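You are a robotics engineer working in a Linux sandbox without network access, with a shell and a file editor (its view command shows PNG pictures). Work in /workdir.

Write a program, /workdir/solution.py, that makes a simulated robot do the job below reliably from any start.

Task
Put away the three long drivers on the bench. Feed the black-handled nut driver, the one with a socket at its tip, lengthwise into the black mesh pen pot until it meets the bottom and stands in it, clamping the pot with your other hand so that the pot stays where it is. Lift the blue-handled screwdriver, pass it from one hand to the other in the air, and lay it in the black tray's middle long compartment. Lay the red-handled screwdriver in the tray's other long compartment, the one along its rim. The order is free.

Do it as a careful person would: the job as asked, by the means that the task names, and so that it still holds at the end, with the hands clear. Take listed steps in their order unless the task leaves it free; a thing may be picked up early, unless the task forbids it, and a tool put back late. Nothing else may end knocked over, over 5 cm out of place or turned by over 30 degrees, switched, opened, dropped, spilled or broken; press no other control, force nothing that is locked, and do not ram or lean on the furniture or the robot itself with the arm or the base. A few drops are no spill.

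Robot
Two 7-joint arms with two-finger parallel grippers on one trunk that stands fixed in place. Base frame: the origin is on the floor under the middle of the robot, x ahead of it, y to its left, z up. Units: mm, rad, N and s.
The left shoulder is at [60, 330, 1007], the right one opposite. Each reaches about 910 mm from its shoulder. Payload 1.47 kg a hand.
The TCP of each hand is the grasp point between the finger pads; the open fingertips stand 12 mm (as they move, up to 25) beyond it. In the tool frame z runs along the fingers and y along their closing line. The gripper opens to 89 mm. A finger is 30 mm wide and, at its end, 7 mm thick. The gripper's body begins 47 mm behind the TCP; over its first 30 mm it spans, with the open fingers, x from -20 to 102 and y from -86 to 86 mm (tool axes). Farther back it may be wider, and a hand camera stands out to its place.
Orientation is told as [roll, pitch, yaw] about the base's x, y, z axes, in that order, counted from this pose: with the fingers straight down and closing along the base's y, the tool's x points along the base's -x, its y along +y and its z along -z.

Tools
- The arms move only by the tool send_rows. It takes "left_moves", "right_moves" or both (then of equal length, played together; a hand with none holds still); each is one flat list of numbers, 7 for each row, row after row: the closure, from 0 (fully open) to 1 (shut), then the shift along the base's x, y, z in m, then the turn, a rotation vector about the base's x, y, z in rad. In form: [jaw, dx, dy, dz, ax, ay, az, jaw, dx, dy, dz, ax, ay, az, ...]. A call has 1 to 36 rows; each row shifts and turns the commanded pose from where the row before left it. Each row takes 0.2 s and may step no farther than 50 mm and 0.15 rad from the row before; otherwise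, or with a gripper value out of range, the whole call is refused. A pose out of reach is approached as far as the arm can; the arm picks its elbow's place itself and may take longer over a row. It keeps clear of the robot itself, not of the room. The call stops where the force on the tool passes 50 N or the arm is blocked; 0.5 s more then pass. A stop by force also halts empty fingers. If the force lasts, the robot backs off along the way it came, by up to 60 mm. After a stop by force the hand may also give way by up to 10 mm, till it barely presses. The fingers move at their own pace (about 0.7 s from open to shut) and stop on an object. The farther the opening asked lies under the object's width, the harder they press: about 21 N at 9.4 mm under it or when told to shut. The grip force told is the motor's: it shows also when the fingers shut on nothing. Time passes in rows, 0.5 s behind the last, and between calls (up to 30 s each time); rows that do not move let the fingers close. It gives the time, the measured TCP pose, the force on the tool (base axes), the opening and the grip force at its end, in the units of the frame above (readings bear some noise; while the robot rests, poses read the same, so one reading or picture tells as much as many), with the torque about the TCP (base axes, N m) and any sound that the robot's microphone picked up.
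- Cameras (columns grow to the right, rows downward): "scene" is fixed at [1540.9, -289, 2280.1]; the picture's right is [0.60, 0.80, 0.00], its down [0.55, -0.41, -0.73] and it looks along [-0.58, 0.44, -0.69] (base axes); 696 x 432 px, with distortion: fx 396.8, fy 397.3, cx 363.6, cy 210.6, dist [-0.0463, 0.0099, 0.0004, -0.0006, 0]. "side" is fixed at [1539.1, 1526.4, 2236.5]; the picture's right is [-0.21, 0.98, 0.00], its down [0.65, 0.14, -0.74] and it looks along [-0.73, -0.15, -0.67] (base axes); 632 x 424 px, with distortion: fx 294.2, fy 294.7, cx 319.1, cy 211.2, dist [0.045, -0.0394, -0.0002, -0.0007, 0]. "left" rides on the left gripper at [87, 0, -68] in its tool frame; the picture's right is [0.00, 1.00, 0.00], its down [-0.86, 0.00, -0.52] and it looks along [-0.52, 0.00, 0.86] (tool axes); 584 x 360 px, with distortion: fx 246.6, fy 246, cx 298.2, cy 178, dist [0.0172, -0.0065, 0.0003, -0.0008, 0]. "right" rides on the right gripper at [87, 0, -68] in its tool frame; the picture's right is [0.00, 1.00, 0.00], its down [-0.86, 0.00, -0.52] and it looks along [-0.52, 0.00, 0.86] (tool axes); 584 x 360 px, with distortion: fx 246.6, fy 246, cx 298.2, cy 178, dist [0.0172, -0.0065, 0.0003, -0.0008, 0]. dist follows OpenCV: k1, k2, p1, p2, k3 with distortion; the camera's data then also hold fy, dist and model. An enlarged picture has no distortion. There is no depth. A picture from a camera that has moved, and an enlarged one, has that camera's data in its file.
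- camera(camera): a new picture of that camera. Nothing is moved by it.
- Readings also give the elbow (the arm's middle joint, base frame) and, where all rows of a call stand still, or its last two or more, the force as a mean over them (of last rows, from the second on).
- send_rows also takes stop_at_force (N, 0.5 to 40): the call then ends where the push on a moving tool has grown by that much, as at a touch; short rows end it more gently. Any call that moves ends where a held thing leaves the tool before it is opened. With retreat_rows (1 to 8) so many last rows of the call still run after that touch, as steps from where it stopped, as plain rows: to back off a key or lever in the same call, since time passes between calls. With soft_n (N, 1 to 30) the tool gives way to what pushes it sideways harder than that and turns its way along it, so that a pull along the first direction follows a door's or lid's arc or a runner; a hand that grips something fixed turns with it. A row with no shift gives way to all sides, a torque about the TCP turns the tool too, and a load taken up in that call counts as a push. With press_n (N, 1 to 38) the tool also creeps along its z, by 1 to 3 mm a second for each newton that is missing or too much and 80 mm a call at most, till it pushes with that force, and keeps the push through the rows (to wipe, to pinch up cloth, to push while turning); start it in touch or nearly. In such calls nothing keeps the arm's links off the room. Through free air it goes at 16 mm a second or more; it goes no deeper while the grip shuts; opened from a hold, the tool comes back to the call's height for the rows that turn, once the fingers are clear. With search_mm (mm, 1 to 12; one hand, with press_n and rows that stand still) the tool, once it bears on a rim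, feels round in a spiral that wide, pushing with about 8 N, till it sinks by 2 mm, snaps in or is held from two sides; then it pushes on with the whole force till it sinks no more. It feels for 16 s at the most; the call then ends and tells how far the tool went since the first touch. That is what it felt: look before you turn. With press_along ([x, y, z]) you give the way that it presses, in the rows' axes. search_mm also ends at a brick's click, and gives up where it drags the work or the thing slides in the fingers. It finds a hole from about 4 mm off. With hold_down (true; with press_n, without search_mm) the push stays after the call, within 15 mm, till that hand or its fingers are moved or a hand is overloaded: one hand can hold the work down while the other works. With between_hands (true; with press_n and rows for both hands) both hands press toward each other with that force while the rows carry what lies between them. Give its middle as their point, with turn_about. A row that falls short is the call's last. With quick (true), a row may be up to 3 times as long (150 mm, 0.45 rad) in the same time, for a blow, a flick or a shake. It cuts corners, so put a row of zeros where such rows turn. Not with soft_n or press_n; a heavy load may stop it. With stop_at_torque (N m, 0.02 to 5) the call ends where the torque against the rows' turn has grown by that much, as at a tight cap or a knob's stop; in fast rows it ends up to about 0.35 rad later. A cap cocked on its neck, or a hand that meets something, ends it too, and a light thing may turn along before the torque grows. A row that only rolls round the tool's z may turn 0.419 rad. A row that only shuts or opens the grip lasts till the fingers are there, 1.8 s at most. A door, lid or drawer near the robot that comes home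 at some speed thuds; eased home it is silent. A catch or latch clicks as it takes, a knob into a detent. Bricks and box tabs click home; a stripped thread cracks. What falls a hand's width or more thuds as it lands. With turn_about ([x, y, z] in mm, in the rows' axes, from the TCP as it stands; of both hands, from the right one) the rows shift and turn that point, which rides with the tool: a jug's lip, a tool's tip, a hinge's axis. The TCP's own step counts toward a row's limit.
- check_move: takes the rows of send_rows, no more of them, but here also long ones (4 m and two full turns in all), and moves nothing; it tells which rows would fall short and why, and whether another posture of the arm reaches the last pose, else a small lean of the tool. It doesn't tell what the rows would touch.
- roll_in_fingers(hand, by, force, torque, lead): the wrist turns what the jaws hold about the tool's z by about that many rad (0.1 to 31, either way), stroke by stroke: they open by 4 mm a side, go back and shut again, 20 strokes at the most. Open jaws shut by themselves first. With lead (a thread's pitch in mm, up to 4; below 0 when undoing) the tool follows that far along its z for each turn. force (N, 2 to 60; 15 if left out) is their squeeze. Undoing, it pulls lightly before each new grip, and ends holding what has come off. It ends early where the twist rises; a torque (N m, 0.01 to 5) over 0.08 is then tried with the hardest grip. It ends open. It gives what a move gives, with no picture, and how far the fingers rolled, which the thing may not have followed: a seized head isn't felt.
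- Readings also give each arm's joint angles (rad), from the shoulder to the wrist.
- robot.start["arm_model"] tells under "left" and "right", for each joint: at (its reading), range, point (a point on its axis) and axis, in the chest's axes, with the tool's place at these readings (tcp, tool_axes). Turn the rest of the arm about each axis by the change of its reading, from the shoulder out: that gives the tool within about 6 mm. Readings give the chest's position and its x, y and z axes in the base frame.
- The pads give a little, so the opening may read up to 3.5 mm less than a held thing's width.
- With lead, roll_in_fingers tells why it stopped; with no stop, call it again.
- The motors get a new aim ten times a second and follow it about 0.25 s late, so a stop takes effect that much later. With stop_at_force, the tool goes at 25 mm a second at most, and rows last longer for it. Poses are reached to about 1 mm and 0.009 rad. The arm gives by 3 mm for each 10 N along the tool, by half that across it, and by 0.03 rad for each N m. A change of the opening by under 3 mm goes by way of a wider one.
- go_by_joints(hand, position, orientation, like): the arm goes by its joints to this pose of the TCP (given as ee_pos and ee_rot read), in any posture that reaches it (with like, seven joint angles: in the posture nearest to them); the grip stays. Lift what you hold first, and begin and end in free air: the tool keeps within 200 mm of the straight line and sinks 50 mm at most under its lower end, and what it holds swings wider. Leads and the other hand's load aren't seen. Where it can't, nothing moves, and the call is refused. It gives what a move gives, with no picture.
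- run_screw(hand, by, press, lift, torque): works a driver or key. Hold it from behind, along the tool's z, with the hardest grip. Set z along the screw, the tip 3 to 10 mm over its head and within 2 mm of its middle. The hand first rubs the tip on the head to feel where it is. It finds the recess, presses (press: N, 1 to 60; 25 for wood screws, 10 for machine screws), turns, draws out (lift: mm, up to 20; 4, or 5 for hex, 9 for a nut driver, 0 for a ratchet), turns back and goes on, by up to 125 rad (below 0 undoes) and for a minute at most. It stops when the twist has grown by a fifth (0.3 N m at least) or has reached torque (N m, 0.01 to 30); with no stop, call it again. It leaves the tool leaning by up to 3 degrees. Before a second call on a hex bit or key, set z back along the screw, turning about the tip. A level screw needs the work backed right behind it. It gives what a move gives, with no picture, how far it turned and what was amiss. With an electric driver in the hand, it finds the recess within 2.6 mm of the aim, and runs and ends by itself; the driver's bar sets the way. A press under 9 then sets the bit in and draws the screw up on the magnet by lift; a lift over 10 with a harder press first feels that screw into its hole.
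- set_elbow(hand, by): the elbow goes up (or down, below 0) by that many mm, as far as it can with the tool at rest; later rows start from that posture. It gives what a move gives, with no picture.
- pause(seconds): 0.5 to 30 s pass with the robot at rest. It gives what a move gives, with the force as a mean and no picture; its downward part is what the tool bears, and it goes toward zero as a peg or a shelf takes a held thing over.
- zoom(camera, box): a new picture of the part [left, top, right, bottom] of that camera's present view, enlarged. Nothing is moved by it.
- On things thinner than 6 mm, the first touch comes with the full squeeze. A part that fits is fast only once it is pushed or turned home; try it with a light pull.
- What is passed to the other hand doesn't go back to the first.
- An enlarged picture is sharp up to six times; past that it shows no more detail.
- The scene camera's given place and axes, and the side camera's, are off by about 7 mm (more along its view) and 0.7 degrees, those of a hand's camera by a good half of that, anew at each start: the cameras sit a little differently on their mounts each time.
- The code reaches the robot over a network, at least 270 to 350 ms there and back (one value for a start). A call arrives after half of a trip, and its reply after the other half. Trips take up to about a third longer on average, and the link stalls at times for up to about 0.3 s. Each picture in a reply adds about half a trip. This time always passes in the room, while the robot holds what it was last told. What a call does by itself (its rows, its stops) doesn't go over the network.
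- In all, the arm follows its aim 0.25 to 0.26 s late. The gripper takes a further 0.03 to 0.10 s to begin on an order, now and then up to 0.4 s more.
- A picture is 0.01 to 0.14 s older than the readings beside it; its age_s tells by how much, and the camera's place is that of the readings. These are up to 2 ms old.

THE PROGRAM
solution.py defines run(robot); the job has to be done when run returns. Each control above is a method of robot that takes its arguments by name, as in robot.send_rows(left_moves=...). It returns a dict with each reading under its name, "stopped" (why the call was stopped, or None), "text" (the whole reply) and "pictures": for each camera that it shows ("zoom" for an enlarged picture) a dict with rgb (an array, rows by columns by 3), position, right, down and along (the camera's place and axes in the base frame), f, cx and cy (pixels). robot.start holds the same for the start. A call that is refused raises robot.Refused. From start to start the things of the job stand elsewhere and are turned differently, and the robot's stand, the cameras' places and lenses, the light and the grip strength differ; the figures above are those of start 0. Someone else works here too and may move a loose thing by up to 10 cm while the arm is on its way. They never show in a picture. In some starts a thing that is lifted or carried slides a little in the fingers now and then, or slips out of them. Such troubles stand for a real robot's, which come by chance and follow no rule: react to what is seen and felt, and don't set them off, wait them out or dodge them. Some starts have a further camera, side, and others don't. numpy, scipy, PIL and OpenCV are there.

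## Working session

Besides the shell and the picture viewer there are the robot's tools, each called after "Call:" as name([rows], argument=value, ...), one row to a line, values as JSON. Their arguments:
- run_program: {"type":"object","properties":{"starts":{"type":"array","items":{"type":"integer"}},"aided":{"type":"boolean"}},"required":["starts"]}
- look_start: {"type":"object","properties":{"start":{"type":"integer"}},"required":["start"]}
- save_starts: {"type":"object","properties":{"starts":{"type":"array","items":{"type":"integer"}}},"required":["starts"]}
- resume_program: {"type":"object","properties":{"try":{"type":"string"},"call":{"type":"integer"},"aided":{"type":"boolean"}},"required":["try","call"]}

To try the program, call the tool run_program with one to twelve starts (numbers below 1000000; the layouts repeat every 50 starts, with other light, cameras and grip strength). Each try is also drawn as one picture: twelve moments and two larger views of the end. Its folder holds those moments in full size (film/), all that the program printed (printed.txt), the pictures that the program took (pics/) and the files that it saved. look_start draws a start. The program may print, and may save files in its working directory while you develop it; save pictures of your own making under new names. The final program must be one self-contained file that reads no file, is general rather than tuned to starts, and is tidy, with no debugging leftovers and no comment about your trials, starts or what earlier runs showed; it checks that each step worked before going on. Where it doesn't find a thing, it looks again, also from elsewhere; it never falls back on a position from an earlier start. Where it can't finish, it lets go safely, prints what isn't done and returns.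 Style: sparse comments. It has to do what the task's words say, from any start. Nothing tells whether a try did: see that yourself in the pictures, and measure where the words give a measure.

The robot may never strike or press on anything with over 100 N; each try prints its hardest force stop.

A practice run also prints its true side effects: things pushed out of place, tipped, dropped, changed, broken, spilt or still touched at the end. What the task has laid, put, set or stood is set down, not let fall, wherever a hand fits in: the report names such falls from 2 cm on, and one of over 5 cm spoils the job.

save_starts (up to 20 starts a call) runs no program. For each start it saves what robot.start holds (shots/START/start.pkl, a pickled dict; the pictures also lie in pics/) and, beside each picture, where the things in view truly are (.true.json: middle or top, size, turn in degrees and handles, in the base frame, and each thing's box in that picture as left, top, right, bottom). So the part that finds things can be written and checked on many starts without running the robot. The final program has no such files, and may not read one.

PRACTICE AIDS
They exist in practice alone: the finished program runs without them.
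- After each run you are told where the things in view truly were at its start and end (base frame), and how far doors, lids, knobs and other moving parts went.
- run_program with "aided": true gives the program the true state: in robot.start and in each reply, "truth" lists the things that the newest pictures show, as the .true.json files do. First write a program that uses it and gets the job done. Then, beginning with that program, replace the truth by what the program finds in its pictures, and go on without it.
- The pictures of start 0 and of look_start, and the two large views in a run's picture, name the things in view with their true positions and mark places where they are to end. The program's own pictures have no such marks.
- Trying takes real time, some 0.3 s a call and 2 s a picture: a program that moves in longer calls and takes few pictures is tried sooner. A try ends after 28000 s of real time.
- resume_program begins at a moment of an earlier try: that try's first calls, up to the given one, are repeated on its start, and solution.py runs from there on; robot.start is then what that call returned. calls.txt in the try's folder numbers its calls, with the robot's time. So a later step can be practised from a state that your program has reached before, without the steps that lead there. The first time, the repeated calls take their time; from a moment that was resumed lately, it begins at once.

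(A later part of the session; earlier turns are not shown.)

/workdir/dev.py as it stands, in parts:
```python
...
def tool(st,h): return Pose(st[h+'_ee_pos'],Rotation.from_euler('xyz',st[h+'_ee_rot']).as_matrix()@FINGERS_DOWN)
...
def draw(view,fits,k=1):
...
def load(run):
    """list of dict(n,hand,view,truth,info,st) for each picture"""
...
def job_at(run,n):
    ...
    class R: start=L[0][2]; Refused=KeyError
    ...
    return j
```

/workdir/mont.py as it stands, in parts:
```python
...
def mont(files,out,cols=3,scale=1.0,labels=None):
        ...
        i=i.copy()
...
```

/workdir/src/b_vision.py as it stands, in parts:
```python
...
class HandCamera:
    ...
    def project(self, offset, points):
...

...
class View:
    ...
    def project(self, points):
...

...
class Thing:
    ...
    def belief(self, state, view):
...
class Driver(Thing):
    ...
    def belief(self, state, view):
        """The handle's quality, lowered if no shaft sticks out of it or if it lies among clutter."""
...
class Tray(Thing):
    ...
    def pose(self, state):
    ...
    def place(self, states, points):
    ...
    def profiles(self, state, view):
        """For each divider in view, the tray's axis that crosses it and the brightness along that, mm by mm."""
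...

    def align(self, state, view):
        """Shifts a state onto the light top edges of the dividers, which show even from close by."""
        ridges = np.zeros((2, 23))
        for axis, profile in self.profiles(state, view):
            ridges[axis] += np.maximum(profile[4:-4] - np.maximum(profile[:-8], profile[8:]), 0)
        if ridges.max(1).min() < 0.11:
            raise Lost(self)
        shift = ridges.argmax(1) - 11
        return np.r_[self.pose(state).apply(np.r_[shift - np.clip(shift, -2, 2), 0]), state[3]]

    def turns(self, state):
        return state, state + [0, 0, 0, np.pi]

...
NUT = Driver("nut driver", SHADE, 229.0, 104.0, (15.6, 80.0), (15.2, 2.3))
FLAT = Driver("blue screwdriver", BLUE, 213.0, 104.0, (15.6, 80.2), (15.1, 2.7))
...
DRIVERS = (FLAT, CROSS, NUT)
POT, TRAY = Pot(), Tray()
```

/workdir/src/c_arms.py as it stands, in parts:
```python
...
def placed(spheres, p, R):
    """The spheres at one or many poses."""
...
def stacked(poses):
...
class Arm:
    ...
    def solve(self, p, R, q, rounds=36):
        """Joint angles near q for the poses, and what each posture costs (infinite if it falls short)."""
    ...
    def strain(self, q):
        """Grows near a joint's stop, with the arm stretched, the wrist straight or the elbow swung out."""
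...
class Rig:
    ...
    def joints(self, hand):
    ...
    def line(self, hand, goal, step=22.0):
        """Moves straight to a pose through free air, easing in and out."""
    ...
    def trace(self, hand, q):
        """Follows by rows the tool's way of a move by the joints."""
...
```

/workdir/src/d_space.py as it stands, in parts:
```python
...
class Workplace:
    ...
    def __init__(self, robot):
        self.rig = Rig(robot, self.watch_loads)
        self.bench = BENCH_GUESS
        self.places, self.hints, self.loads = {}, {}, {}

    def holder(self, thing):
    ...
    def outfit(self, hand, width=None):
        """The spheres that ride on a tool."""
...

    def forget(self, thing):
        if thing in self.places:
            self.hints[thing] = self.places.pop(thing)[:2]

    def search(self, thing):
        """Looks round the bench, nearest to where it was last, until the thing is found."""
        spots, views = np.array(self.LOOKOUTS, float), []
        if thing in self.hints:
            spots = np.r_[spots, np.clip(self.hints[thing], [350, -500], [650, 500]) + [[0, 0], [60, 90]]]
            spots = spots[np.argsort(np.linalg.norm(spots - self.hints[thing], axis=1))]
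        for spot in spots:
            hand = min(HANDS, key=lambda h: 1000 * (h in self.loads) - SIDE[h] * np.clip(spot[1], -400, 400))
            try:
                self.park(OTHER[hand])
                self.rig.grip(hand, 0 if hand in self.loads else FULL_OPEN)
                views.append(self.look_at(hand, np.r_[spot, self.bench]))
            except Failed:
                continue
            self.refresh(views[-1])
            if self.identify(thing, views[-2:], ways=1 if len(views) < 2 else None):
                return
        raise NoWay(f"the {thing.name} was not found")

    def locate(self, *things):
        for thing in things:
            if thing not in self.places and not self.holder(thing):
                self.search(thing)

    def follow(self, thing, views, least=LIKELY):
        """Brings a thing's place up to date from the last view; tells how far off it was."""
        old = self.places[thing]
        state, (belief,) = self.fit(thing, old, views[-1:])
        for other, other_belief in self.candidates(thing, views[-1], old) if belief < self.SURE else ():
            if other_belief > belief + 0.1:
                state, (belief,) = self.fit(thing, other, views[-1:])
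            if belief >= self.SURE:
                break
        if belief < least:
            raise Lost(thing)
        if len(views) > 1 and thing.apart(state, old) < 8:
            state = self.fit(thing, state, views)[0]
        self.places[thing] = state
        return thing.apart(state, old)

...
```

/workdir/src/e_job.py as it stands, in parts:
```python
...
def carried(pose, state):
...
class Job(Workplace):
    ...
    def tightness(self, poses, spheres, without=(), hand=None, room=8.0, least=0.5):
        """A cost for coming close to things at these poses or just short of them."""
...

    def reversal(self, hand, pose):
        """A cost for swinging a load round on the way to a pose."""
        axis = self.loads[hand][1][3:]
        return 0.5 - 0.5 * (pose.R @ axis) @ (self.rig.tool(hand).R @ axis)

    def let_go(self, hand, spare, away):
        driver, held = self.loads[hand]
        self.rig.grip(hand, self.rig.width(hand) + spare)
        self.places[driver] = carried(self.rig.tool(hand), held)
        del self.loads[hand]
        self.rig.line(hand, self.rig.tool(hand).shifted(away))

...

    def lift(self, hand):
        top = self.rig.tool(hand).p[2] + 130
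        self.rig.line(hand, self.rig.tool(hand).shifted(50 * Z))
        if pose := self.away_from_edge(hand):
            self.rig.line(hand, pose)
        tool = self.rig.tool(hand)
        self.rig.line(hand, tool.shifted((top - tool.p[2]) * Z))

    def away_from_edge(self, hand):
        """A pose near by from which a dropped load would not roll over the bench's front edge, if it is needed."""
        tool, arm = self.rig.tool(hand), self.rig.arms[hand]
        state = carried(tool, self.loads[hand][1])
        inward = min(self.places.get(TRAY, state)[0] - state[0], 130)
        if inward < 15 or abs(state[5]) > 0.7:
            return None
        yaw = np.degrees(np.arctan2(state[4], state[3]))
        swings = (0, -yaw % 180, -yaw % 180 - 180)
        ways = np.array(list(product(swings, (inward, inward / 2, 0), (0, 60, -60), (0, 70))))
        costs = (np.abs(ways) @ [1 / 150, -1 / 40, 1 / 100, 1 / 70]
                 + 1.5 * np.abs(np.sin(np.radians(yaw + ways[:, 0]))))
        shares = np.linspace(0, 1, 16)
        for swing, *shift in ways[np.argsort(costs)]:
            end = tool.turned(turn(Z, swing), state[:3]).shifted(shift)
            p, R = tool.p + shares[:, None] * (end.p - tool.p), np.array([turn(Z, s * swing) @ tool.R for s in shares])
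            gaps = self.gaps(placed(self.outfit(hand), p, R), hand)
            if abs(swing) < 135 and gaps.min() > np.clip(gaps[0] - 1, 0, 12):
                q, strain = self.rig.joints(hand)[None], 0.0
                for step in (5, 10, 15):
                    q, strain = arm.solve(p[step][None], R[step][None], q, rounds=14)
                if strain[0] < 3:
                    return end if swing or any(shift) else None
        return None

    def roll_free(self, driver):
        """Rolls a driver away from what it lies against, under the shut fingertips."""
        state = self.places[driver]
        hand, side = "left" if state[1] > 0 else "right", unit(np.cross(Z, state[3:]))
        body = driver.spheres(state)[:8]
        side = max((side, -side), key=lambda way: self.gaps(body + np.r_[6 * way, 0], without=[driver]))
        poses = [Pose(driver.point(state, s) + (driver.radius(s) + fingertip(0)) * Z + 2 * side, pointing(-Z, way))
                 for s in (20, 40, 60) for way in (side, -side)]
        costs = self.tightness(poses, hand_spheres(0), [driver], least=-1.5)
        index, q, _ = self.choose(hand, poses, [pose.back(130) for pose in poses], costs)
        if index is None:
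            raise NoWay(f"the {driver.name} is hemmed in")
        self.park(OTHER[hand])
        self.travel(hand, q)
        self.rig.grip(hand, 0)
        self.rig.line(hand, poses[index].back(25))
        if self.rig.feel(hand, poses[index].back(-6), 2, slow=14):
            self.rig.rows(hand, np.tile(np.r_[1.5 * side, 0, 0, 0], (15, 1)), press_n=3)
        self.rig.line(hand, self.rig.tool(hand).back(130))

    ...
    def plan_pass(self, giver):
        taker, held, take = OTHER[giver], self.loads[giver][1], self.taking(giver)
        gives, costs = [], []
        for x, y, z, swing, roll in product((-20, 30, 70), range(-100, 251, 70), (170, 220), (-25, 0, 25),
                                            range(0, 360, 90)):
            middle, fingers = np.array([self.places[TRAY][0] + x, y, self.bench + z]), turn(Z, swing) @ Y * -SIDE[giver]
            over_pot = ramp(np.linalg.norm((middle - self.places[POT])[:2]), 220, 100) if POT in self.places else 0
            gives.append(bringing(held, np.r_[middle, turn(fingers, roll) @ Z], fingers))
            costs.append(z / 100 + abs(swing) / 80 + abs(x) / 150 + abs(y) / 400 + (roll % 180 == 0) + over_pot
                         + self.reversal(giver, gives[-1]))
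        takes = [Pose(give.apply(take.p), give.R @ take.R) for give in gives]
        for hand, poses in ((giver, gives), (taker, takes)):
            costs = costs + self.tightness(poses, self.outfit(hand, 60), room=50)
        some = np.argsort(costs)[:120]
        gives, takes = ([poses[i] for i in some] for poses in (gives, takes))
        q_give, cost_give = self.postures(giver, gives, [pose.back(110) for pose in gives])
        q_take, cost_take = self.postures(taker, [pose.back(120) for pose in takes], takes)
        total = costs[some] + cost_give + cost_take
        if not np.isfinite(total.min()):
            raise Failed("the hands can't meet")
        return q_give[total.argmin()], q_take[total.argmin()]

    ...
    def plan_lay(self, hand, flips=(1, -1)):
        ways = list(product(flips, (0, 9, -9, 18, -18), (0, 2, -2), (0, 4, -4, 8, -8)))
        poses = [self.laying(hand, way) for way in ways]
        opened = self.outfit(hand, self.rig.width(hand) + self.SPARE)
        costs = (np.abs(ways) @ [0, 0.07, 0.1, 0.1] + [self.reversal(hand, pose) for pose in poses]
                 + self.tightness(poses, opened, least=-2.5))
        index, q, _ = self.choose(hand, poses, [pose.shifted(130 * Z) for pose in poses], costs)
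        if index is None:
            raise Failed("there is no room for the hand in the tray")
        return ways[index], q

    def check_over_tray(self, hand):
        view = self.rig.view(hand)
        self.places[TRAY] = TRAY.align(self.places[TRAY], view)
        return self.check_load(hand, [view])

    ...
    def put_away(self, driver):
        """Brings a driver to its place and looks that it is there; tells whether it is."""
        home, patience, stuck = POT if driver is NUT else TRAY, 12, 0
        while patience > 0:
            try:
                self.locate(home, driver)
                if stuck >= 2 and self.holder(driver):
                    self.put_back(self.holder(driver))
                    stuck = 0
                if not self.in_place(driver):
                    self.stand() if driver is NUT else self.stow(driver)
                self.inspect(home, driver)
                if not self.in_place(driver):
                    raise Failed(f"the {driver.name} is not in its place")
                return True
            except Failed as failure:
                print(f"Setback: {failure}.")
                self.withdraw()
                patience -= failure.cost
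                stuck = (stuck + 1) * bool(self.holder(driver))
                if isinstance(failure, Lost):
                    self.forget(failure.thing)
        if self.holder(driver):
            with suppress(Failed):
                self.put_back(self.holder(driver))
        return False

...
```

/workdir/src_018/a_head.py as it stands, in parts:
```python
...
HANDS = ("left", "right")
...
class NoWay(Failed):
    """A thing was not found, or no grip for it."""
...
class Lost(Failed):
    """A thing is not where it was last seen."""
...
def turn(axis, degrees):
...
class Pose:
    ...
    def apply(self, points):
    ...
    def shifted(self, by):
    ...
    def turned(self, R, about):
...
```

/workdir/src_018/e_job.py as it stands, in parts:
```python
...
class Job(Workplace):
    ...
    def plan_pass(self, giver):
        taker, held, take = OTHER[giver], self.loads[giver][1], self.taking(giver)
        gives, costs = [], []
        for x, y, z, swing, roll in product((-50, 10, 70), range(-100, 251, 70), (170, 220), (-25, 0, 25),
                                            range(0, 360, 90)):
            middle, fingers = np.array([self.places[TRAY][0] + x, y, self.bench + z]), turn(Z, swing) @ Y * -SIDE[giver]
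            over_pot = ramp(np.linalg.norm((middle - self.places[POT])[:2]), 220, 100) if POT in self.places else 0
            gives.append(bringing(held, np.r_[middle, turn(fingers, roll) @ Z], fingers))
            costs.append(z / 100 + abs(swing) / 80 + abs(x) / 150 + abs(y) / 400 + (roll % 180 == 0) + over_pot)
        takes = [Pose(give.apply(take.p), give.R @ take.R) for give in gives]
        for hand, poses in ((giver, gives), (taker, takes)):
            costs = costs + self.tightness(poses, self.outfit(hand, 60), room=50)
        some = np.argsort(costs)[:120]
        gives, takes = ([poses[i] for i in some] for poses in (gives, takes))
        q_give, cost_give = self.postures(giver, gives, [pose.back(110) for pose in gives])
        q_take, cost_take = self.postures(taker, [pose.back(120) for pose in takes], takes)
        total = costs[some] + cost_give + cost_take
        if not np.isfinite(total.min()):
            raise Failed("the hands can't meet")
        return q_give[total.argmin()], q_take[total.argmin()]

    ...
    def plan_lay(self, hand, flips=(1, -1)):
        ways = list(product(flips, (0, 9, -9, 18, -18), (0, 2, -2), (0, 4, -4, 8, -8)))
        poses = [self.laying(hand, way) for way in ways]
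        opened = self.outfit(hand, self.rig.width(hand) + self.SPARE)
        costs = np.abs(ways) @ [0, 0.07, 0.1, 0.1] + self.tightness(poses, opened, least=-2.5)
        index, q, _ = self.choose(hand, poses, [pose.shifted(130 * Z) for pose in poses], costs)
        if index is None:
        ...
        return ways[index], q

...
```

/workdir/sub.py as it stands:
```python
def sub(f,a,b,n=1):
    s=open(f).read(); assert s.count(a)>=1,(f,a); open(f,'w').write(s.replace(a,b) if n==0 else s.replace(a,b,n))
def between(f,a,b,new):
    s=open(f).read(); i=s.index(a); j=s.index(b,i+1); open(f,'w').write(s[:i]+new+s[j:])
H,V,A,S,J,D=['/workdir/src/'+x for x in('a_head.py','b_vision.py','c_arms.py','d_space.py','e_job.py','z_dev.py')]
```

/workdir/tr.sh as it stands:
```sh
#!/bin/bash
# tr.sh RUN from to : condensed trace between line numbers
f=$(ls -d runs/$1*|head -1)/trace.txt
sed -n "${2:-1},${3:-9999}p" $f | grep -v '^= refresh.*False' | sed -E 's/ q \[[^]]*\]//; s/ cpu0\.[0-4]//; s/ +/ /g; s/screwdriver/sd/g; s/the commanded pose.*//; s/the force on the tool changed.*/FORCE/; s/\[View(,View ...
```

View /workdir/v/a.png

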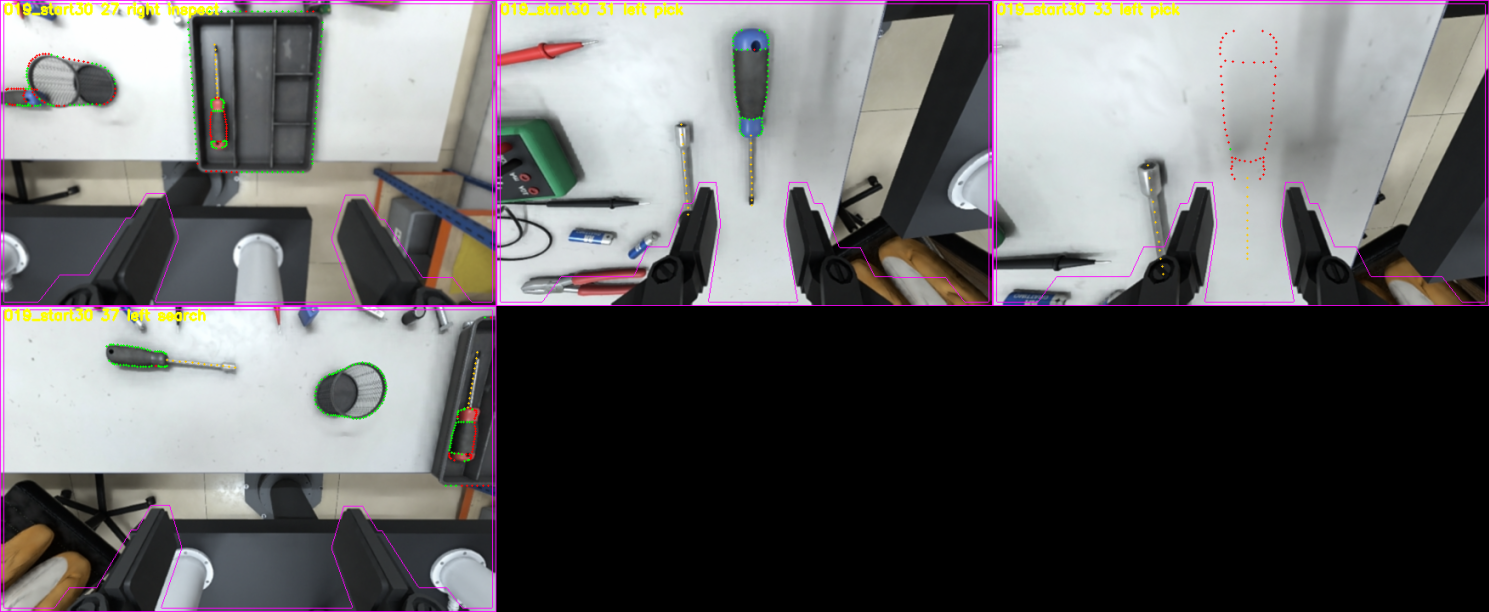

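```bash
cd /workdir; ./tr.sh 019_start29 56 135 150; python - <<'EOF'
from dev import *
for p in load('019_start29'):
    if p['info'].get('where',[''])[-1]=='lay':
        st=p['info']['places']['tray']; r=np.zeros((2,23)); k=[0,0]
        for axis,profile in TRAY.profiles(st,p['view']):
            r[axis]+=np.maximum(profile[4:-4]-np.maximum(profile[:-8],profile[8:]),0); k[axis]+=1
        print(p['n'],st,r.max(1),r.argmax(1)-11,k)
EOF
```

```text
> pick(blue sd,{'left': 0},{89.0: 0, 33.0: 1, 124.0: 7})
= plan_pick(blue sd,{'left': 0},{89.0: 0, 33.0: 1, 124.0: 7}) -> [left,[89.00,-1,0,[-0.12 0. -0.99],41.40],[ 0.19 0.01 0.06 2.2 0.08 1.05 -1.38]] 
 29 go_b right t70 [ 380. -520.1 1045.9] w 88.9 89.2 F [-0.7, 0.4, 0.2] g 0.0 
 30 go_b left t72 [467.9 207.6 906.8] w 88.9 89.2 F [0.4, 0.3, -0.1] g 0.1 
 31 send left t75 [468. 209.9 906.5] w 41.7 89.2 F [0.0, -1.1, -0.2] g 0.2 
 32 camera left
= follow(blue sd,) -> 2.02 [450.11 166.09 762.32 0.01 1. -0.05]
 33 send left t78 [457.8 206.1 827.1] w 41.7 89.2 F [0.0, -0.2, -0.6] g 0.0 
 34 camera left
= follow(blue sd,) -> 75.48 [410.67 230.15 767.98 -0.02 1. -0.08]
 35 send left t81 [468. 209.9 906.8] w 41.7 89.2 F [-0.5, 0.2, -1.0] g 0.0 
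= plan_pick(blue sd,{'left': 0},{89.0: 0, 33.0: 1, 124.0: 7}) -> [left,[89.00,-1,0,[-0.24 -0. -0.97],41.40],[ 0.06 -0.01 0.02 2.21 0.11 1.19 -1.54]] 
 36 go_b left t82 [444.7 279.4 906.7] w 41.7 89.2 F [0.1, -0.3, 0.6] g 0.2 
 37 send left t84 [444.8 279.3 906.6] w 41.7 89.2 F [-0.3, 0.1, -0.3] g 0.0 
 38 camera left
= follow(blue sd,) -> 7.06 [408.48 233.33 762.37 -0.01 1. -0.05]
 39 send left t87 [424.7 274.3 829. ] w 41.7 89.2 F [0.3, -0.2, 0.0] g 0.0 
 40 camera left
= follow(blue sd,) -> 1.60 [409.09 233.43 763.84 -0.01 1. -0.05]
 41 send left t92 [414.2 270.9 781.5] w 41.7 89.2 F [0.0, 0.4, -0.4] g 0.1 
 42 send left t94 [414.5 270.9 781. ] w 27.7 89.2 F [-0.3, -0.8, -0.4] g 21.3 
 43 send left t96 [415.1 271.4 830.2] w 27.7 89.2 F [0.2, 0.8, -0.5] g 20.8 
 44 send left t102 [413.7 238.9 831.3] w 27.7 89.2 F [0.6, -0.3, -1.2] g 20.9 
 45 send left t104 [414.6 238.9 909.9] w 27.7 89.2 F [-0.3, -0.6, 0.0] g 20.7 
 46 camera left
= check_load(left,) -> 4.38 [38.71 -0. 17.53 -1. -0. 0.03]
> hand_over(left)
 47 send right t108 [ 380.2 -520.1 1046.4] w 27.7 59.9 F [-0.2, 0.6, -0.1] g 0.2 
 48 go_b left t111 [484.4 129. 916.7] w 27.7 59.9 F [0.7, -0.5, -1.2] g 21.0 
 49 go_b right t115 [541.5 -24.1 916.7] w 27.7 59.9 F [0.7, 0.2, 0.5] g 0.1 
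 50 camera left
 51 camera right
= check_load(left,) -> 1.87 [38.91 -0. 16.37 -1. -0. 0.03]
 52 send right t118 [541. 45.4 916.5] w 27.7 59.9 F [0.3, -0.6, 0.0] g 0.1 
 53 camera left
 54 camera right
= check_load(left,) -> 0.45 [38.93 -0. 16.58 -1. -0. 0.02]
 55 send right t123 [541.1 96.6 916.3] w 27.7 59.9 F [-0.4, 0.2, -0.4] g 0.1 
 56 send right t125 [541.2 96.4 916.6] w 27.7 34.1 F [-1.0, 0.0, 0.5] g 21.1 
 57 send left t127 [484.2 128.8 916.6] w 60.3 34.1 F [0.7, 0.2, 0.3] g 0.0 
 58 send left t130 [487.6 238.8 916.4] w 60.3 34.1 F [1.4, -0.1, 0.8] g 0.1 
 59 go_b left t132 [ 379.4 519.8 1046.9] w 60.3 34.1 F [-1.2, -0.4, 0.3] g 0.0 
 60 camera right
= check_load(right,) -> 8.44 [21.45 -0. 8.82 1. 0. -0.01]
> lay(right)
= plan_lay(right) -> [[-1,0,0,8],[ 0.04 0.03 0.05 2.2 -0.19 0.87 -2.93]] 
 61 go_b right t135 [ 541.3 96.3 1057.5] w 60.3 34.1 F [-0.4, -0.9, -1.2] g 21.1 
 62 REFUSED go_by_joints it found no way there; nothing moved
 63 send right t143 [ 520.9 68.8 1043.8] w 60.3 34.1 F [0.5, -0.6, -0.8] g 21.1 
 64 send right t151 [ 503.9 -51.4 1007. ] w 60.3 34.1 F [0.6, 0.3, -1.6] g 21.0 
 65 send right t159 [ 521.2 -233.2 1018.2] w 60.3 34.1 F [0.1, 0.0, -0.3] g 21.0 
 66 send right t167 [ 527.8 -315.4 1046.5] w 60.3 34.1 F [-0.6, -0.9, 0.4] g 21.0 
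 67 go_b right t168 [ 527.7 -316.5 907.2] w 60.3 34.1 F [0.2, -0.6, -1.1] g 20.5 
 68 camera right
! lay(right) Lost('the tray is not where it was')
! stow(blue sd) Lost('the tray is not where it was')
> withdraw()
> search(tray)
 69 go_b right t171 [ 560.2 -400.2 916.2] w 60.3 34.1 F [-0.1, -0.1, -0.3] g 21.0 
 70 send left t173 [ 380. 519.9 1046.7] w 88.7 34.1 F [-0.4, 0.5, -0.9] g 0.1 
 71 send left t175 [ 380.1 519.9 1046.7] w 88.7 34.1 F [1.0, -0.7, -0.2] g 0.1 
 72 go_b left t178 [ 445.3 -184.8 1086.8] w 88.7 33.7 F [0.5, 1.3, 0.3] g 0.1 
 73 camera left
= identify(tray,) -> True [ 450.81 -320.93 748.6 0.01] cpu0.6
= in_place(blue sd) -> False 
> stow(blue sd)
> lay(right)
 74 go_b left t182 [ 380.8 519.7 1047. ] w 88.7 33.7 F [-0.3, -0.2, -0.5] g 0.0 
= plan_lay(right) -> [[-1,0,0,8],[ 0.04 0.03 0.05 2.2 -0.19 0.87 -2.94]] 
 75 go_b right t185 [ 526.5 -314.8 907.6] w 88.7 33.7 F [-0.2, -1.2, -0.6] g 21.0 
 76 camera right
! lay(right) Lost('the tray is not where it was')
! stow(blue sd) Lost('the tray is not where it was')
> withdraw()
> search(tray)
 77 go_b right t188 [ 559.5 -399.8 916.7] w 88.7 33.7 F [0.4, -0.1, -0.4] g 20.1 
18 [ 450.91 -321.07  748.54    0.01] [0.3  0.72] [-1  0] [1, 2]
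20 [ 450.91 -321.07  748.54    0.01] [0.47 0.62] [-3 -1] [1, 2]
68 [ 452.49 -321.55  747.75    0.  ] [0.23 0.02] [-1  4] [1, 2]
76 [ 450.81 -320.93  748.6     0.01] [0.18 0.02] [0 4] [1, 2]
102 [ 450.78 -320.8   748.62    0.01] [0.57 0.07] [ -2 -11] [2, 2]
110 [ 450.1  -323.51  747.02   -0.02] [0.37 0.08] [ 1 -9] [2, 2]
165 [ 450.58 -320.56  748.62    0.01] [0.76 0.1 ] [-1 -1] [2, 2]
225 [ 452.84 -321.71  746.87    0.  ] [0.34 0.09] [-4 11] [2, 2]
233 [ 450.35 -320.43  748.6     0.01] [0.52 0.07] [-1 10] [2, 2]
258 [ 449.97 -323.08  747.15   -0.02] [0.49 0.09] [ 1 -1] [2, 2]
266 [ 450.19 -320.61  748.66    0.01] [0.56 0.13] [-1 -2] [2, 2]
268 [ 450.19 -320.61  748.66    0.01] [0.77 0.49] [-2 -1] [2, 2]
```

```bash
cd /workdir; ./tr.sh 019_start32 1 110 150 | grep -v '^ [0-9]* \(send\|go_b\|camera\)'; python - <<'EOF'
from dev import *
for p in load('019_start32')[:22]:
    print(p['n'],p['hand'],round(p['st']['time'],1),{t.name[:4]:x.round(1).tolist() for t,x in p['truth'].items() if t in DRIVERS})
EOF
```

```text
> survey()
= identify(tray,) -> True [ 556.72 -318.43 749.17 0. ] cpu0.8
= identify(pen pot,) -> True [ 504.55 -103.38 749.97]
= identify(blue sd,) -> True [550.51 164.61 765.48 0.01 1. -0.05]
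= identify(red sd,) -> True [473.74 177.29 764.72 0.08 1. -0.06]
= identify(nut driver,) -> True [630.6 157.16 765.04 0.01 1. -0.04] cpu1.7
= in_place(red sd) -> False 
> stow(red sd)
> pick(red sd,{'right': 0},{89.0: 0, 33.0: 1, 55.0: 2, 124.0: 5})
= plan_pick(red sd,{'right': 0},{89.0: 0, 33.0: 1, 55.0: 2, 124.0: 5}) -> [right,[89.00,-1,0,[ 0. 0. -1.],40.67],[ 0.93 1.06 -0. 0.59 -0.03 1.55 2.59]
= follow(red sd,) -> 1.54 [472.85 178.27 764.02 0.09 0.99 -0.06]
! follow(red sd,) Lost('the red sd is not where it was')
! pick(red sd,{'right': 0},{89.0: 0, 33.0: 1, 55.0: 2, 124.0: 5}) Lost('the red sd is not where it was')
! stow(red sd) Lost('the red sd is not where it was')
> withdraw()
> search(red sd)
= identify(red sd,) -> True [460.56 92.29 764.15 0.08 1. -0.06]
= in_place(red sd) -> False 
> stow(red sd)
> pick(red sd,{'right': 0},{89.0: 0, 33.0: 1, 55.0: 2, 124.0: 5})
= plan_pick(red sd,{'right': 0},{89.0: 0, 33.0: 1, 55.0: 2, 124.0: 5}) -> [right,[89.00,-1,0,[ 0. 0. -1.],40.67],[ 0.82 0.6 0.07 1.37 -0.08 1.22 2.56]
= follow(red sd,) -> 2.46 [459.38 94.43 764.04 0.08 0.99 -0.06]
= follow(red sd,) -> 0.34 [459.25 94.34 764.14 0.08 1. -0.05]
= follow(nut driver,,0.66) -> 112.22 [524.13 143.11 794.79 0.16 0.95 -0.25] cpu0.5
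= refresh(View,[red sd]) -> True cpu0.5
= plan_pick(red sd,{'right': 0},{89.0: 0, 33.0: 1, 55.0: 2, 124.0: 5}) -> [right,[33.00,1,0,[ 0. 0. -1.],47.58],[ 0.68 0.43 0.17 1.64 -0.11 1.12 -0.61
= follow(red sd,) -> 0.68 [458.89 93.96 764.08 0.08 0.99 -0.06]
! follow(nut driver,,0.66) Lost('the nut driver is not where it was')
= follow(red sd,) -> 0.21 [458.92 93.78 764.17 0.08 0.99 -0.06]
! follow(nut driver,,0.66) Lost('the nut driver is not where it was')
= check_load(right,) -> 3.27 [20.94 0. 12.98 1. 0. -0.01]
> lay(right)
= plan_lay(right) -> [[1,0,0,0],[0.15 0. 0.05 2.19 0.01 1.01 0.19]] 
= check_load(right,) -> 0.81 [20.65 -0. 12.55 1. 0. -0. ]
= plan_lay(right,[1]) -> [[1,0,0,0],[ 0.16 -0.02 0.05 2.22 0.01 1. 0.19]] 
= check_load(right,) -> 0.78 [20.73 -0. 12.43 1. 0. 0. ]
> inspect(tray,red sd)
= follow(tray,) -> 2.19 [ 549.79 -316.72 750.03 -0.01]
= follow(red sd,,0.30) -> 2.88 [ 499.22 -238.29 768.16 1. 0.01 -0.06]
= in_place(red sd) -> True 
= in_place(blue sd) -> False 
> stow(blue sd)
> pick(blue sd,{'left': 0},{89.0: 0, 33.0: 1, 124.0: 7})
! plan_pick(blue sd,{'left': 0},{89.0: 0, 33.0: 1, 124.0: 7}) NoWay('the blue sd is hemmed in')
! pick(blue sd,{'left': 0},{89.0: 0, 33.0: 1, 124.0: 7}) NoWay('the blue sd is hemmed in')
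! stow(blue sd) NoWay('the blue sd is hemmed in')
> withdraw()
= in_place(blue sd) -> False 
> stow(blue sd)
> pick(blue sd,{'left': 0},{89.0: 0, 33.0: 1, 124.0: 7})
! plan_pick(blue sd,{'left': 0},{89.0: 0, 33.0: 1, 124.0: 7}) NoWay('the blue sd is hemmed in')
! pick(blue sd,{'left': 0},{89.0: 0, 33.0: 1, 124.0: 7}) NoWay('the blue sd is hemmed in')
! stow(blue sd) NoWay('the blue sd is hemmed in')
> withdraw()
= in_place(nut driver) -> False 
> stand()
> pick(nut driver,{'left': 0, 'right': 3},{33.0: 0, 55.0: 1, 89.0: 3, 124.0: 8})
= plan_pick(nut driver,{'left': 0, 'right': 3},{33.0: 0, 55.0: 1, 89.0: 3, 124.0: 8}) -> [left,[33.00,1,-12,[ 0. 0. -1.],47.57],[0.32 0.13 0.07 1.96 0
0 left 0.0 {'nut ': [630.0, 157.5, 765.0, 0.0, 1.0, 0.0], 'blue': [550.0, 165.0, 765.0, 0.0, 1.0, 0.0], 'red ': [473.5, 178.1, 765.0, 0.1, 1.0, 0.0]}
0 right 0.0 {'nut ': [630.0, 157.5, 765.0, 0.0, 1.0, 0.0], 'blue': [550.0, 165.0, 765.0, 0.0, 1.0, 0.0], 'red ': [473.5, 178.1, 765.0, 0.1, 1.0, 0.0]}
2 left 4.1 {'nut ': [630.0, 157.5, 765.0, 0.0, 1.0, 0.0], 'blue': [550.0, 165.0, 765.0, 0.0, 1.0, 0.0], 'red ': [473.5, 178.1, 765.0, 0.1, 1.0, 0.0]}
4 right 8.7 {'nut ': [630.0, 157.5, 765.0, 0.0, 1.0, 0.0], 'blue': [550.0, 165.0, 765.0, 0.0, 1.0, 0.0], 'red ': [473.5, 178.1, 765.0, 0.1, 1.0, 0.0]}
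8 right 21.9 {'nut ': [630.0, 157.5, 765.0, 0.0, 1.0, 0.0], 'blue': [550.0, 165.0, 765.0, 0.0, 1.0, 0.0], 'red ': [473.5, 178.1, 765.0, 0.1, 1.0, 0.0]}
10 right 24.8 {'nut ': [630.0, 157.5, 765.0, 0.0, 1.0, 0.0], 'blue': [550.0, 165.0, 765.0, 0.0, 1.0, 0.0], 'red ': [459.5, 94.1, 765.0, 0.1, 1.0, 0.0]}
15 left 37.0 {'nut ': [630.0, 157.5, 765.0, 0.0, 1.0, 0.0], 'blue': [550.0, 165.0, 765.0, 0.0, 1.0, 0.0], 'red ': [459.5, 94.1, 765.0, 0.1, 1.0, 0.0]}
19 right 47.1 {'nut ': [630.0, 157.5, 765.0, 0.0, 1.0, 0.0], 'blue': [550.0, 165.0, 765.0, 0.0, 1.0, 0.0], 'red ': [459.5, 94.1, 765.0, 0.1, 1.0, 0.0]}
21 right 50.0 {'nut ': [630.0, 157.5, 765.0, 0.0, 1.0, 0.0], 'blue': [550.0, 165.0, 765.0, 0.0, 1.0, 0.0], 'red ': [459.5, 94.1, 765.0, 0.1, 1.0, 0.0]}
25 right 60.4 {'nut ': [630.0, 157.5, 765.0, 0.0, 1.0, 0.0], 'blue': [550.0, 165.0, 765.0, 0.0, 1.0, 0.0], 'red ': [459.5, 94.1, 765.0, 0.1, 1.0, 0.0]}
27 right 64.1 {'nut ': [630.0, 157.5, 765.0, 0.0, 1.0, 0.0], 'blue': [550.0, 165.0, 765.0, 0.0, 1.0, 0.0], 'red ': [459.5, 94.1, 765.0, 0.1, 1.0, 0.0]}
33 right 80.7 {'nut ': [630.0, 157.5, 765.0, 0.0, 1.0, 0.0], 'blue': [550.0, 165.0, 765.0, 0.0, 1.0, 0.0], 'red ': [555.0, 35.1, 896.0, -1.0, 0.0, 0.0]}
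35 right 85.2 {'nut ': [630.0, 157.5, 765.0, 0.0, 1.0, 0.0], 'blue': [550.0, 165.0, 765.0, 0.0, 1.0, 0.0], 'red ': [506.0, -241.0, 896.0, 1.0, 0.0, 0.0]}
37 right 88.2 {'nut ': [630.0, 157.5, 765.0, 0.0, 1.0, 0.0], 'blue': [550.0, 165.0, 765.0, 0.0, 1.0, 0.0], 'red ': [500.0, -240.0, 816.0, 1.0, 0.0, 0.0]}
45 right 104.5 {'nut ': [630.0, 157.5, 765.0, 0.0, 1.0, 0.0], 'blue': [550.0, 165.0, 765.0, 0.0, 1.0, 0.0], 'red ': [499.0, -241.0, 769.0, 1.0, 0.0, 0.0]}
49 left 115.1 {'nut ': [630.0, 157.5, 765.0, 0.0, 1.0, 0.0], 'blue': [550.0, 165.0, 765.0, 0.0, 1.0, 0.0], 'red ': [499.0, -241.0, 769.0, 1.0, 0.0, 0.0]}
52 left 120.3 {'nut ': [630.0, 157.5, 765.0, 0.0, 1.0, 0.0], 'blue': [550.0, 165.0, 765.0, 0.0, 1.0, 0.0], 'red ': [499.0, -241.0, 769.0, 1.0, 0.0, 0.0]}
54 left 123.4 {'nut ': [630.0, 157.5, 765.0, 0.0, 1.0, 0.0], 'blue': [550.0, 165.0, 765.0, 0.0, 1.0, 0.0], 'red ': [499.0, -241.0, 769.0, 1.0, 0.0, 0.0]}
59 left 133.9 {'nut ': [630.0, 159.5, 893.0, 0.0, 1.0, 0.0], 'blue': [550.0, 165.0, 765.0, 0.0, 1.0, 0.0], 'red ': [499.0, -241.0, 769.0, 1.0, 0.0, 0.0]}
62 right 139.4 {'nut ': [630.0, 159.5, 893.0, 0.0, 1.0, 0.0], 'blue': [550.0, 165.0, 765.0, 0.0, 1.0, 0.0], 'red ': [499.0, -241.0, 769.0, 1.0, 0.0, 0.0]}
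64 right 142.5 {'nut ': [630.0, 159.5, 893.0, 0.0, 1.0, 0.0], 'blue': [550.0, 165.0, 765.0, 0.0, 1.0, 0.0], 'red ': [499.0, -241.0, 769.0, 1.0, 0.0, 0.0]}
69 left 152.2 {'nut ': [502.9, -15.5, 996.0, 0.0, 1.0, 0.0], 'blue': [550.0, 165.0, 765.0, 0.0, 1.0, 0.0], 'red ': [499.0, -241.0, 769.0, 1.0, 0.0, 0.0]}
```

```bash
cd /workdir; python - <<'EOF'
from dev import *
ims=[];lab=[]
for run,ns in (('019_start29',(18,68,76,266,268)),('019_start32',(21,))):
  for p in load(run):
    if p['n'] in ns:
        v=p['view']; im=np.clip(v.rgb,0,255).astype(np.uint8)[...,::-1].copy()
        if run.endswith('29'):
            im=(255*(im/255.)**0.6).astype(np.uint8)
            st=p['info']['places']['tray']
            for x,y,_,hx,hy,_ in TRAY.WALLS[4:]:
                for t in np.linspace(-.8,.8,8):
                    q=v.project(TRAY.pose(st).apply(np.array([x,y,30.])+t*max(hx,hy)*(Y,X)[int(hx>hy)]))
                    cv2.circle(im,tuple(np.clip(q,-50,900).astype(int)),1,(0,255,0),-1)
        else:
            im=draw(v,[(NUT,p['info']['places']['nut driver']),(NUT,p['next']['places']['nut driver'])])
            print(NUT.belief(p['info']['places']['nut driver'],v),NUT.belief(p['next']['places']['nut driver'],v),p['info']['places']['nut driver'],FLAT.belief(p['info']['places']['blue screwdriver'],v))
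        ims.append(im); lab.append(f"{run} {p['n']}")
mont(ims,'v/a.png',3,labels=lab,scale=1.0)
EOF
```

```text
0.3165642499923706 0.6858288803100586 [630.6  157.16 765.04   0.01   1.    -0.04] 0.6801075962611608
```

View /workdir/v/a.png

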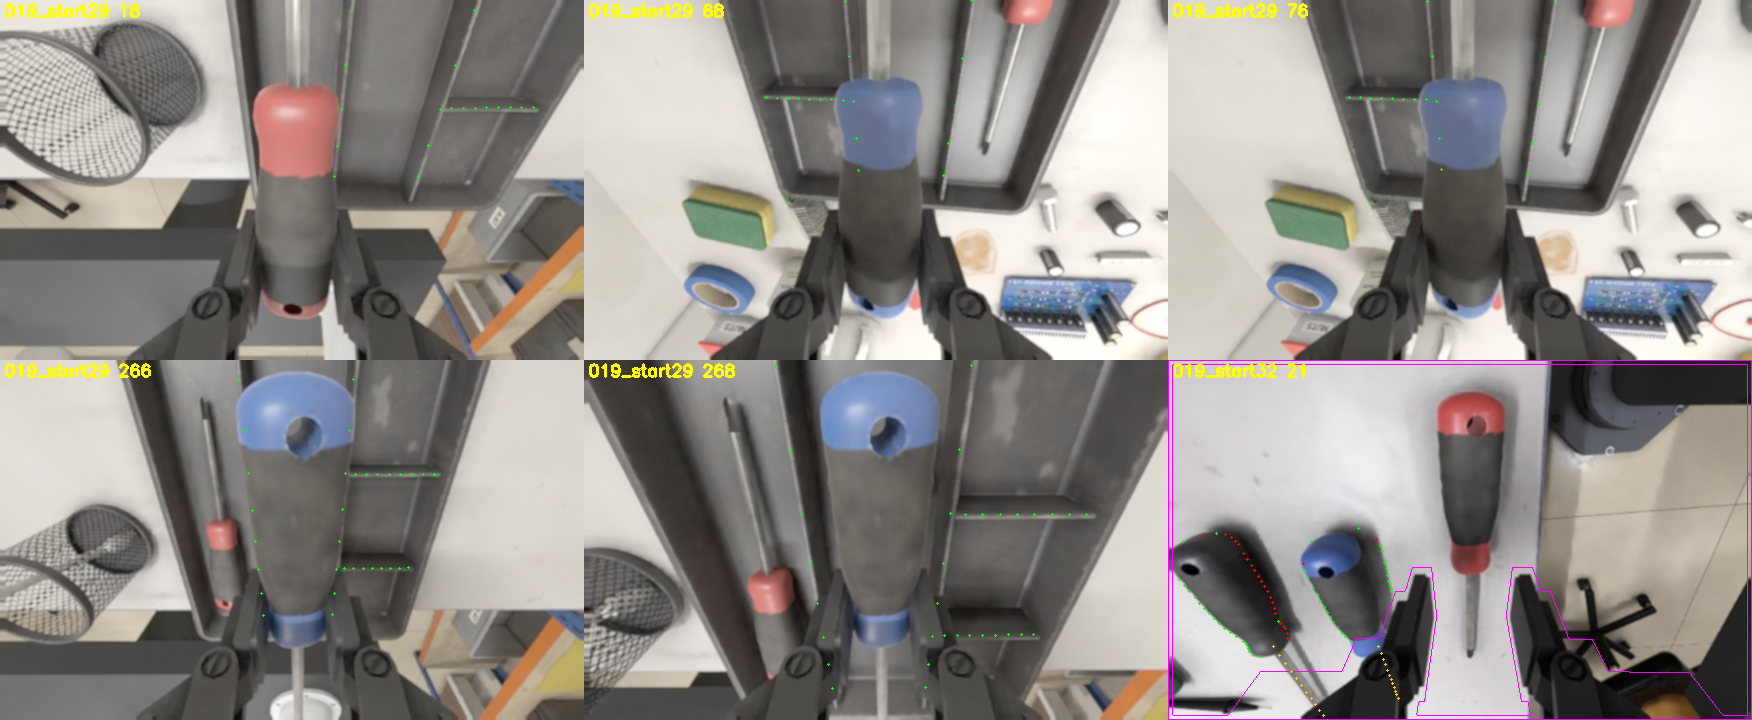

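```bash
cd /workdir; python - <<'EOF'
from dev import *
j=job_at('019_start33',14)
for h in HANDS: print(j.rig.arms[h].low,j.rig.arms[h].high)
a=j.rig.arms['right']; q=j.rig.joints('right')[None]; print(q,a.strain(q))
t=j.rig.tool('right'); print(a.solve((t.p+80*Z)[None],t.R[None],q,14))
import os
for f in sorted(glob.glob('runs/019*/trace.txt')):
    s=open(f).read(); print(f[5:16],'refused',s.count('REFUSED'),end='; ')
EOF
grep -h "^= plan_lay(right) " runs/019*/trace.txt | cut -c1-120 | head -40
```

```text
[-3.05 -2.02 -3.05 -0.05 -3.05 -1.66 -3.05] [3.05 2.06 3.05 3.16 3.05 3.11 3.05]
[-3.05 -2.02 -3.05 -0.05 -3.05 -1.66 -3.05] [3.05 2.06 3.05 3.16 3.05 3.11 3.05]
[[ 0.76  1.15  0.41  0.69 -0.33  1.38 -2.13]] [0.08]
(array([[ 0.88,  1.1 ,  0.09,  0.52, -0.04,  1.56, -2.22]]), array([inf]))
019_start24 refused 1; 019_start25 refused 0; 019_start26 refused 0; 019_start27 refused 0; 019_start28 refused 1; 019_start29 refused 1; 019_start30 refused 0; 019_start31 refused 0; 019_start32 refused 0; 019_start33 refused 0; 019_start34 refused 0; 019_start35 refused 0; = plan_lay(right) -> [[-1,0,0,0],[0.06 0.14 0.02 2.   0.01 1.17 0.07]]  cpu0.1
= plan_lay(right) -> [[1,0,0,0],[-0.07 -0.22 -0.02  2.42 -0.01  1.01 -0.09]]  cpu0.1
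= plan_lay(right) -> [[-1,0,0,0],[ 0.15  0.    0.04  2.22 -0.01  0.86  0.2 ]]  cpu0.1
= plan_lay(right) -> [[1,0,0,0],[ 0.03 -0.22  0.01  2.42  0.01  1.03  0.03]]  cpu0.1
= plan_lay(right) -> [[1,0,0,0],[ 0.02 -0.07  0.01  2.26  0.    0.96  0.03]]  cpu0.1
= plan_lay(right) -> [[1,0,0,0],[ 0.02 -0.09  0.01  2.28  0.    0.94  0.03]]  cpu0.1
= plan_lay(right) -> [[-1,0,0,0],[ 0.06  0.15  0.02  2.05 -0.01  0.88  0.08]]  cpu0.1
= plan_lay(right) -> [[1,0,0,0],[-0.06 -0.06 -0.02  2.26 -0.01  1.01 -0.08]]  cpu0.1
= plan_lay(right) -> [[-1,0,0,0],[ 0.06  0.17  0.02  2.02 -0.01  0.91  0.08]]  cpu0.1
= plan_lay(right) -> [[1,0,0,0],[-0.06 -0.06 -0.02  2.27 -0.01  1.   -0.08]]  cpu0.1
= plan_lay(right) -> [[-1,0,0,0],[ 0.14  0.17  0.04  2.01 -0.02  0.91  0.19]]  cpu0.1
= plan_lay(right) -> [[1,0,0,0],[ 0.03 -0.06  0.01  2.27  0.    0.99  0.03]]  cpu0.1
= plan_lay(right) -> [[1,0,0,0],[ 0.19 -0.35  0.06  2.56  0.04  1.    0.22]]  cpu0.1
= plan_lay(right) -> [[-1,0,0,8],[ 0.04  0.03  0.05  2.2  -0.19  0.87 -2.93]]  cpu0.1
= plan_lay(right) -> [[-1,0,0,8],[ 0.04  0.03  0.05  2.2  -0.19  0.87 -2.94]]  cpu0.1
= plan_lay(right) -> [[-1,0,0,0],[0.02 0.01 0.01 2.17 0.   1.15 0.02]]  cpu0.1
= plan_lay(right) -> [[-1,0,0,0],[0.02 0.01 0.   2.18 0.01 1.14 0.03]]  cpu0.1
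= plan_lay(right) -> [[-1,0,0,0],[ 0.03 -0.15  0.01  2.39  0.    0.88  0.03]]  cpu0.1
= plan_lay(right) -> [[-1,0,0,0],[0.02 0.02 0.01 2.17 0.01 1.14 0.02]]  cpu0.1
= plan_lay(right) -> [[-1,0,0,0],[0.02 0.01 0.01 2.17 0.01 1.15 0.02]]  cpu0.1
= plan_lay(right) -> [[-1,0,0,0],[ 0.02 -0.15  0.01  2.4  -0.    0.86  0.04]]  cpu0.1
= plan_lay(right) -> [[-1,0,0,0],[ 0.03 -0.16  0.01  2.4   0.    0.87  0.03]]  cpu0.1
= plan_lay(right) -> [[1,0,-2,-8],[ 0.29 -0.13 -0.    2.33 -0.14  1.04 -2.78]]  cpu0.1
= plan_lay(right) -> [[-1,0,0,0],[ 0.17 -0.16  0.05  2.39 -0.    0.86  0.22]]  cpu0.1
= plan_lay(right) -> [[-1,0,0,0],[ 0.03 -0.15  0.01  2.38  0.    0.88  0.03]]  cpu0.1
= plan_lay(right) -> [[1,0,0,0],[0.15 0.   0.05 2.19 0.01 1.01 0.19]]  cpu0.1
= plan_lay(right) -> [[1,0,0,0],[ 0.03 -0.06  0.01  2.26  0.    1.02  0.04]]  cpu0.1
= plan_lay(right) -> [[-1,0,0,0],[ 0.07 -0.19  0.02  2.43 -0.    0.84  0.1 ]]  cpu0.1
= plan_lay(right) -> [[-1,0,2,-8],[-0.1   0.   -0.03  2.22  0.2   0.87  2.88]]  cpu0.1
= plan_lay(right) -> [[-1,0,0,0],[ 0.07 -0.03  0.02  2.27 -0.01  0.84  0.09]]  cpu0.1
= plan_lay(right) -> [[1,0,0,0],[-0.07 -0.22 -0.02  2.42 -0.01  0.99 -0.09]]  cpu0.1
= plan_lay(right) -> [[-1,0,0,0],[ 0.15 -0.    0.05  2.22 -0.01  0.88  0.2 ]]  cpu0.1
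= plan_lay(right) -> [[1,0,0,0],[ 0.03 -0.22  0.01  2.43  0.    1.01  0.03]]  cpu0.1
```

```bash
cd /workdir; cat > e9.py <<'EOF'
from sub import *
# no reversal cost
between(J,"    def reversal(self, hand, pose):","    def let_go(","")
sub(J,''' + over_pot
                         + self.reversal(giver, gives[-1]))
''',''' + over_pot)
''')
sub(J,'''        costs = (np.abs(ways) @ [0, 0.07, 0.1, 0.1] + [self.reversal(hand, pose) for pose in poses]
                 + self.tightness(poses, opened, least=-2.5))
''','''        costs = np.abs(ways) @ [0, 0.07, 0.1, 0.1] + self.tightness(poses, opened, least=-2.5)
''')
between(J,"    def lift(self, hand):","    def roll_free(",
'''    def lift(self, hand):
        top = self.rig.tool(hand).p[2] + 130
        self.rig.line(hand, self.rig.tool(hand).shifted(50 * Z))
        if pose := self.away_from_edge(hand, top):
            self.rig.line(hand, pose)
        tool = self.rig.tool(hand)
        self.rig.line(hand, tool.shifted((top - tool.p[2]) * Z))

    def away_from_edge(self, hand, top):
        """A pose near by, if one is needed, from which a dropped load would not roll over the bench's front edge."""
        tool, arm = self.rig.tool(hand), self.rig.arms[hand]
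        state = carried(tool, self.loads[hand][1])
        inward = min(self.places.get(TRAY, state)[0] - state[0], 130)
        if inward < 15 or abs(state[5]) > 0.7:
            return None
        yaw, camera = np.degrees(np.arctan2([state[4], tool.R[1, 0]], [state[3], tool.R[0, 0]]))
        ways = np.array(list(product((0, -yaw % 180, -yaw % 180 - 180), (inward, inward / 2, 0), (0, 60, -60), (0, 70))))
        costs = (np.abs(ways) @ [1 / 150, -1 / 40, 1 / 100, 1 / 70] + 1.5 * np.abs(np.sin(np.radians(yaw + ways[:, 0])))
                 - 0.3 * np.cos(np.radians(camera + ways[:, 0])))
        for swing, *shift in ways[np.argsort(costs)]:
            end = tool.turned(turn(Z, swing), state[:3]).shifted(shift)
            path = [Pose(tool.p + share * (end.p - tool.p), turn(Z, share * swing) @ tool.R)
                    for share in np.linspace(0, 1, 16)]
            gaps = self.gaps(placed(self.outfit(hand), *stacked(path)), hand)
            if gaps.min() > np.clip(gaps[0] - 1, 0, 12):
                q, strain = self.rig.joints(hand)[None], 0.0
                for pose in *path[5::5], end.shifted((top + 15 - end.p[2]) * Z):
                    q, more = arm.solve(*stacked([pose]), q, rounds=14)
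                    strain = max(strain, more[0])
                if strain < 2:
                    return end if swing or any(shift) else None
        return None

''')
# tray alignment
between(V,"    def align(self, state, view):","    def turns(",
'''    def align(self, state, view):
        """Shifts a state onto the dividers' light top edges, which show from close by; tells whether they all did."""
        ridges = np.zeros((2, 23))
        for axis, profile in self.profiles(state, view):
            ridges[axis] += np.maximum(profile[4:-4] - np.maximum(profile[:-8], profile[8:]), 0)
        plain = ridges.max(1) > 0.11
        shift = (ridges.argmax(1) - 11) * plain
        return np.r_[self.pose(state).apply(np.r_[shift - np.clip(shift, -2, 2), 0]), state[3]], plain.all()

''')
sub(J,'''        self.places[TRAY] = TRAY.align(self.places[TRAY], view)
''','''        state, plain = TRAY.align(self.places[TRAY], view)
        if plain:
            self.places[TRAY] = state
        elif TRAY not in self.hints:
            raise Lost(TRAY)
''')
sub(V,'''        plain = ridges.max(1) > 0.11
        shift = (ridges.argmax(1) - 11) * plain
        return np.r_[self.pose(state).apply(np.r_[shift - np.clip(shift, -2, 2), 0]), state[3]], plain.all()
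''','''        if ridges.max(1).min() < 0.11:
            return None
        shift = ridges.argmax(1) - 11
        return np.r_[self.pose(state).apply(np.r_[shift - np.clip(shift, -2, 2), 0]), state[3]]
''')
sub(V,"which show from close by; tells whether they all did.","which show even from close by, if they do.")
sub(J,'''        state, plain = TRAY.align(self.places[TRAY], view)
        if plain:
''','''        state = TRAY.align(self.places[TRAY], view)
        if state is not None:
''')
# doubts
sub(S,"        self.places, self.hints, self.loads = {}, {}, {}\n","        self.places, self.hints, self.loads, self.doubted = {}, {}, {}, set()\n")
between(S,"    def forget(self, thing):","    def search(",
'''    def doubt(self, thing):
        """Has a thing looked for again; until then the hands keep clear of its old place."""
        if thing in self.places:
            self.hints[thing] = self.places[thing][:2]
            self.doubted.add(thing)

''')
sub(S,'''                return
        raise NoWay(f"the {thing.name} was not found")
''','''                return
        self.places.pop(thing, None)
''')
between(S,"    def locate(self, *things):","    def follow(",
'''    def locate(self, *needed):
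        for thing in dict.fromkeys((*needed, *self.doubted)):
            if not self.holder(thing) and (thing in self.doubted or thing not in self.places):
                self.doubted.discard(thing)
                self.search(thing)
                if thing in needed and thing not in self.places:
                    raise NoWay(f"the {thing.name} was not found")

''')
sub(J,'''                if isinstance(failure, Lost):
                    self.forget(failure.thing)
''','''                if isinstance(failure, Lost):
                    self.doubt(failure.thing)
                elif not isinstance(failure, Slipped):
                    for thing in (home, *set(DRIVERS) - self.set_down - {driver} * ...):
                        self.doubt(thing)
''')
EOF
sed -n '/^sub(J,.....               if isinstance/,$p' e9.py | head -3; grep -n "forget\|hints" src/*.py
```

```text
src/d_space.py:14:        self.places, self.hints, self.loads = {}, {}, {}
src/d_space.py:23:                self.hints[driver] = self.rig.tool(hand).p[:2]
src/d_space.py:184:    def forget(self, thing):
src/d_space.py:186:            self.hints[thing] = self.places.pop(thing)[:2]
src/d_space.py:191:        if thing in self.hints:
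src/d_space.py:192:            spots = np.r_[spots, np.clip(self.hints[thing], [350, -500], [650, 500]) + [[0, 0], [60, 90]]]
src/d_space.py:193:            spots = spots[np.argsort(np.linalg.norm(spots - self.hints[thing], axis=1))]
src/e_job.py:511:                    self.forget(failure.thing)
```

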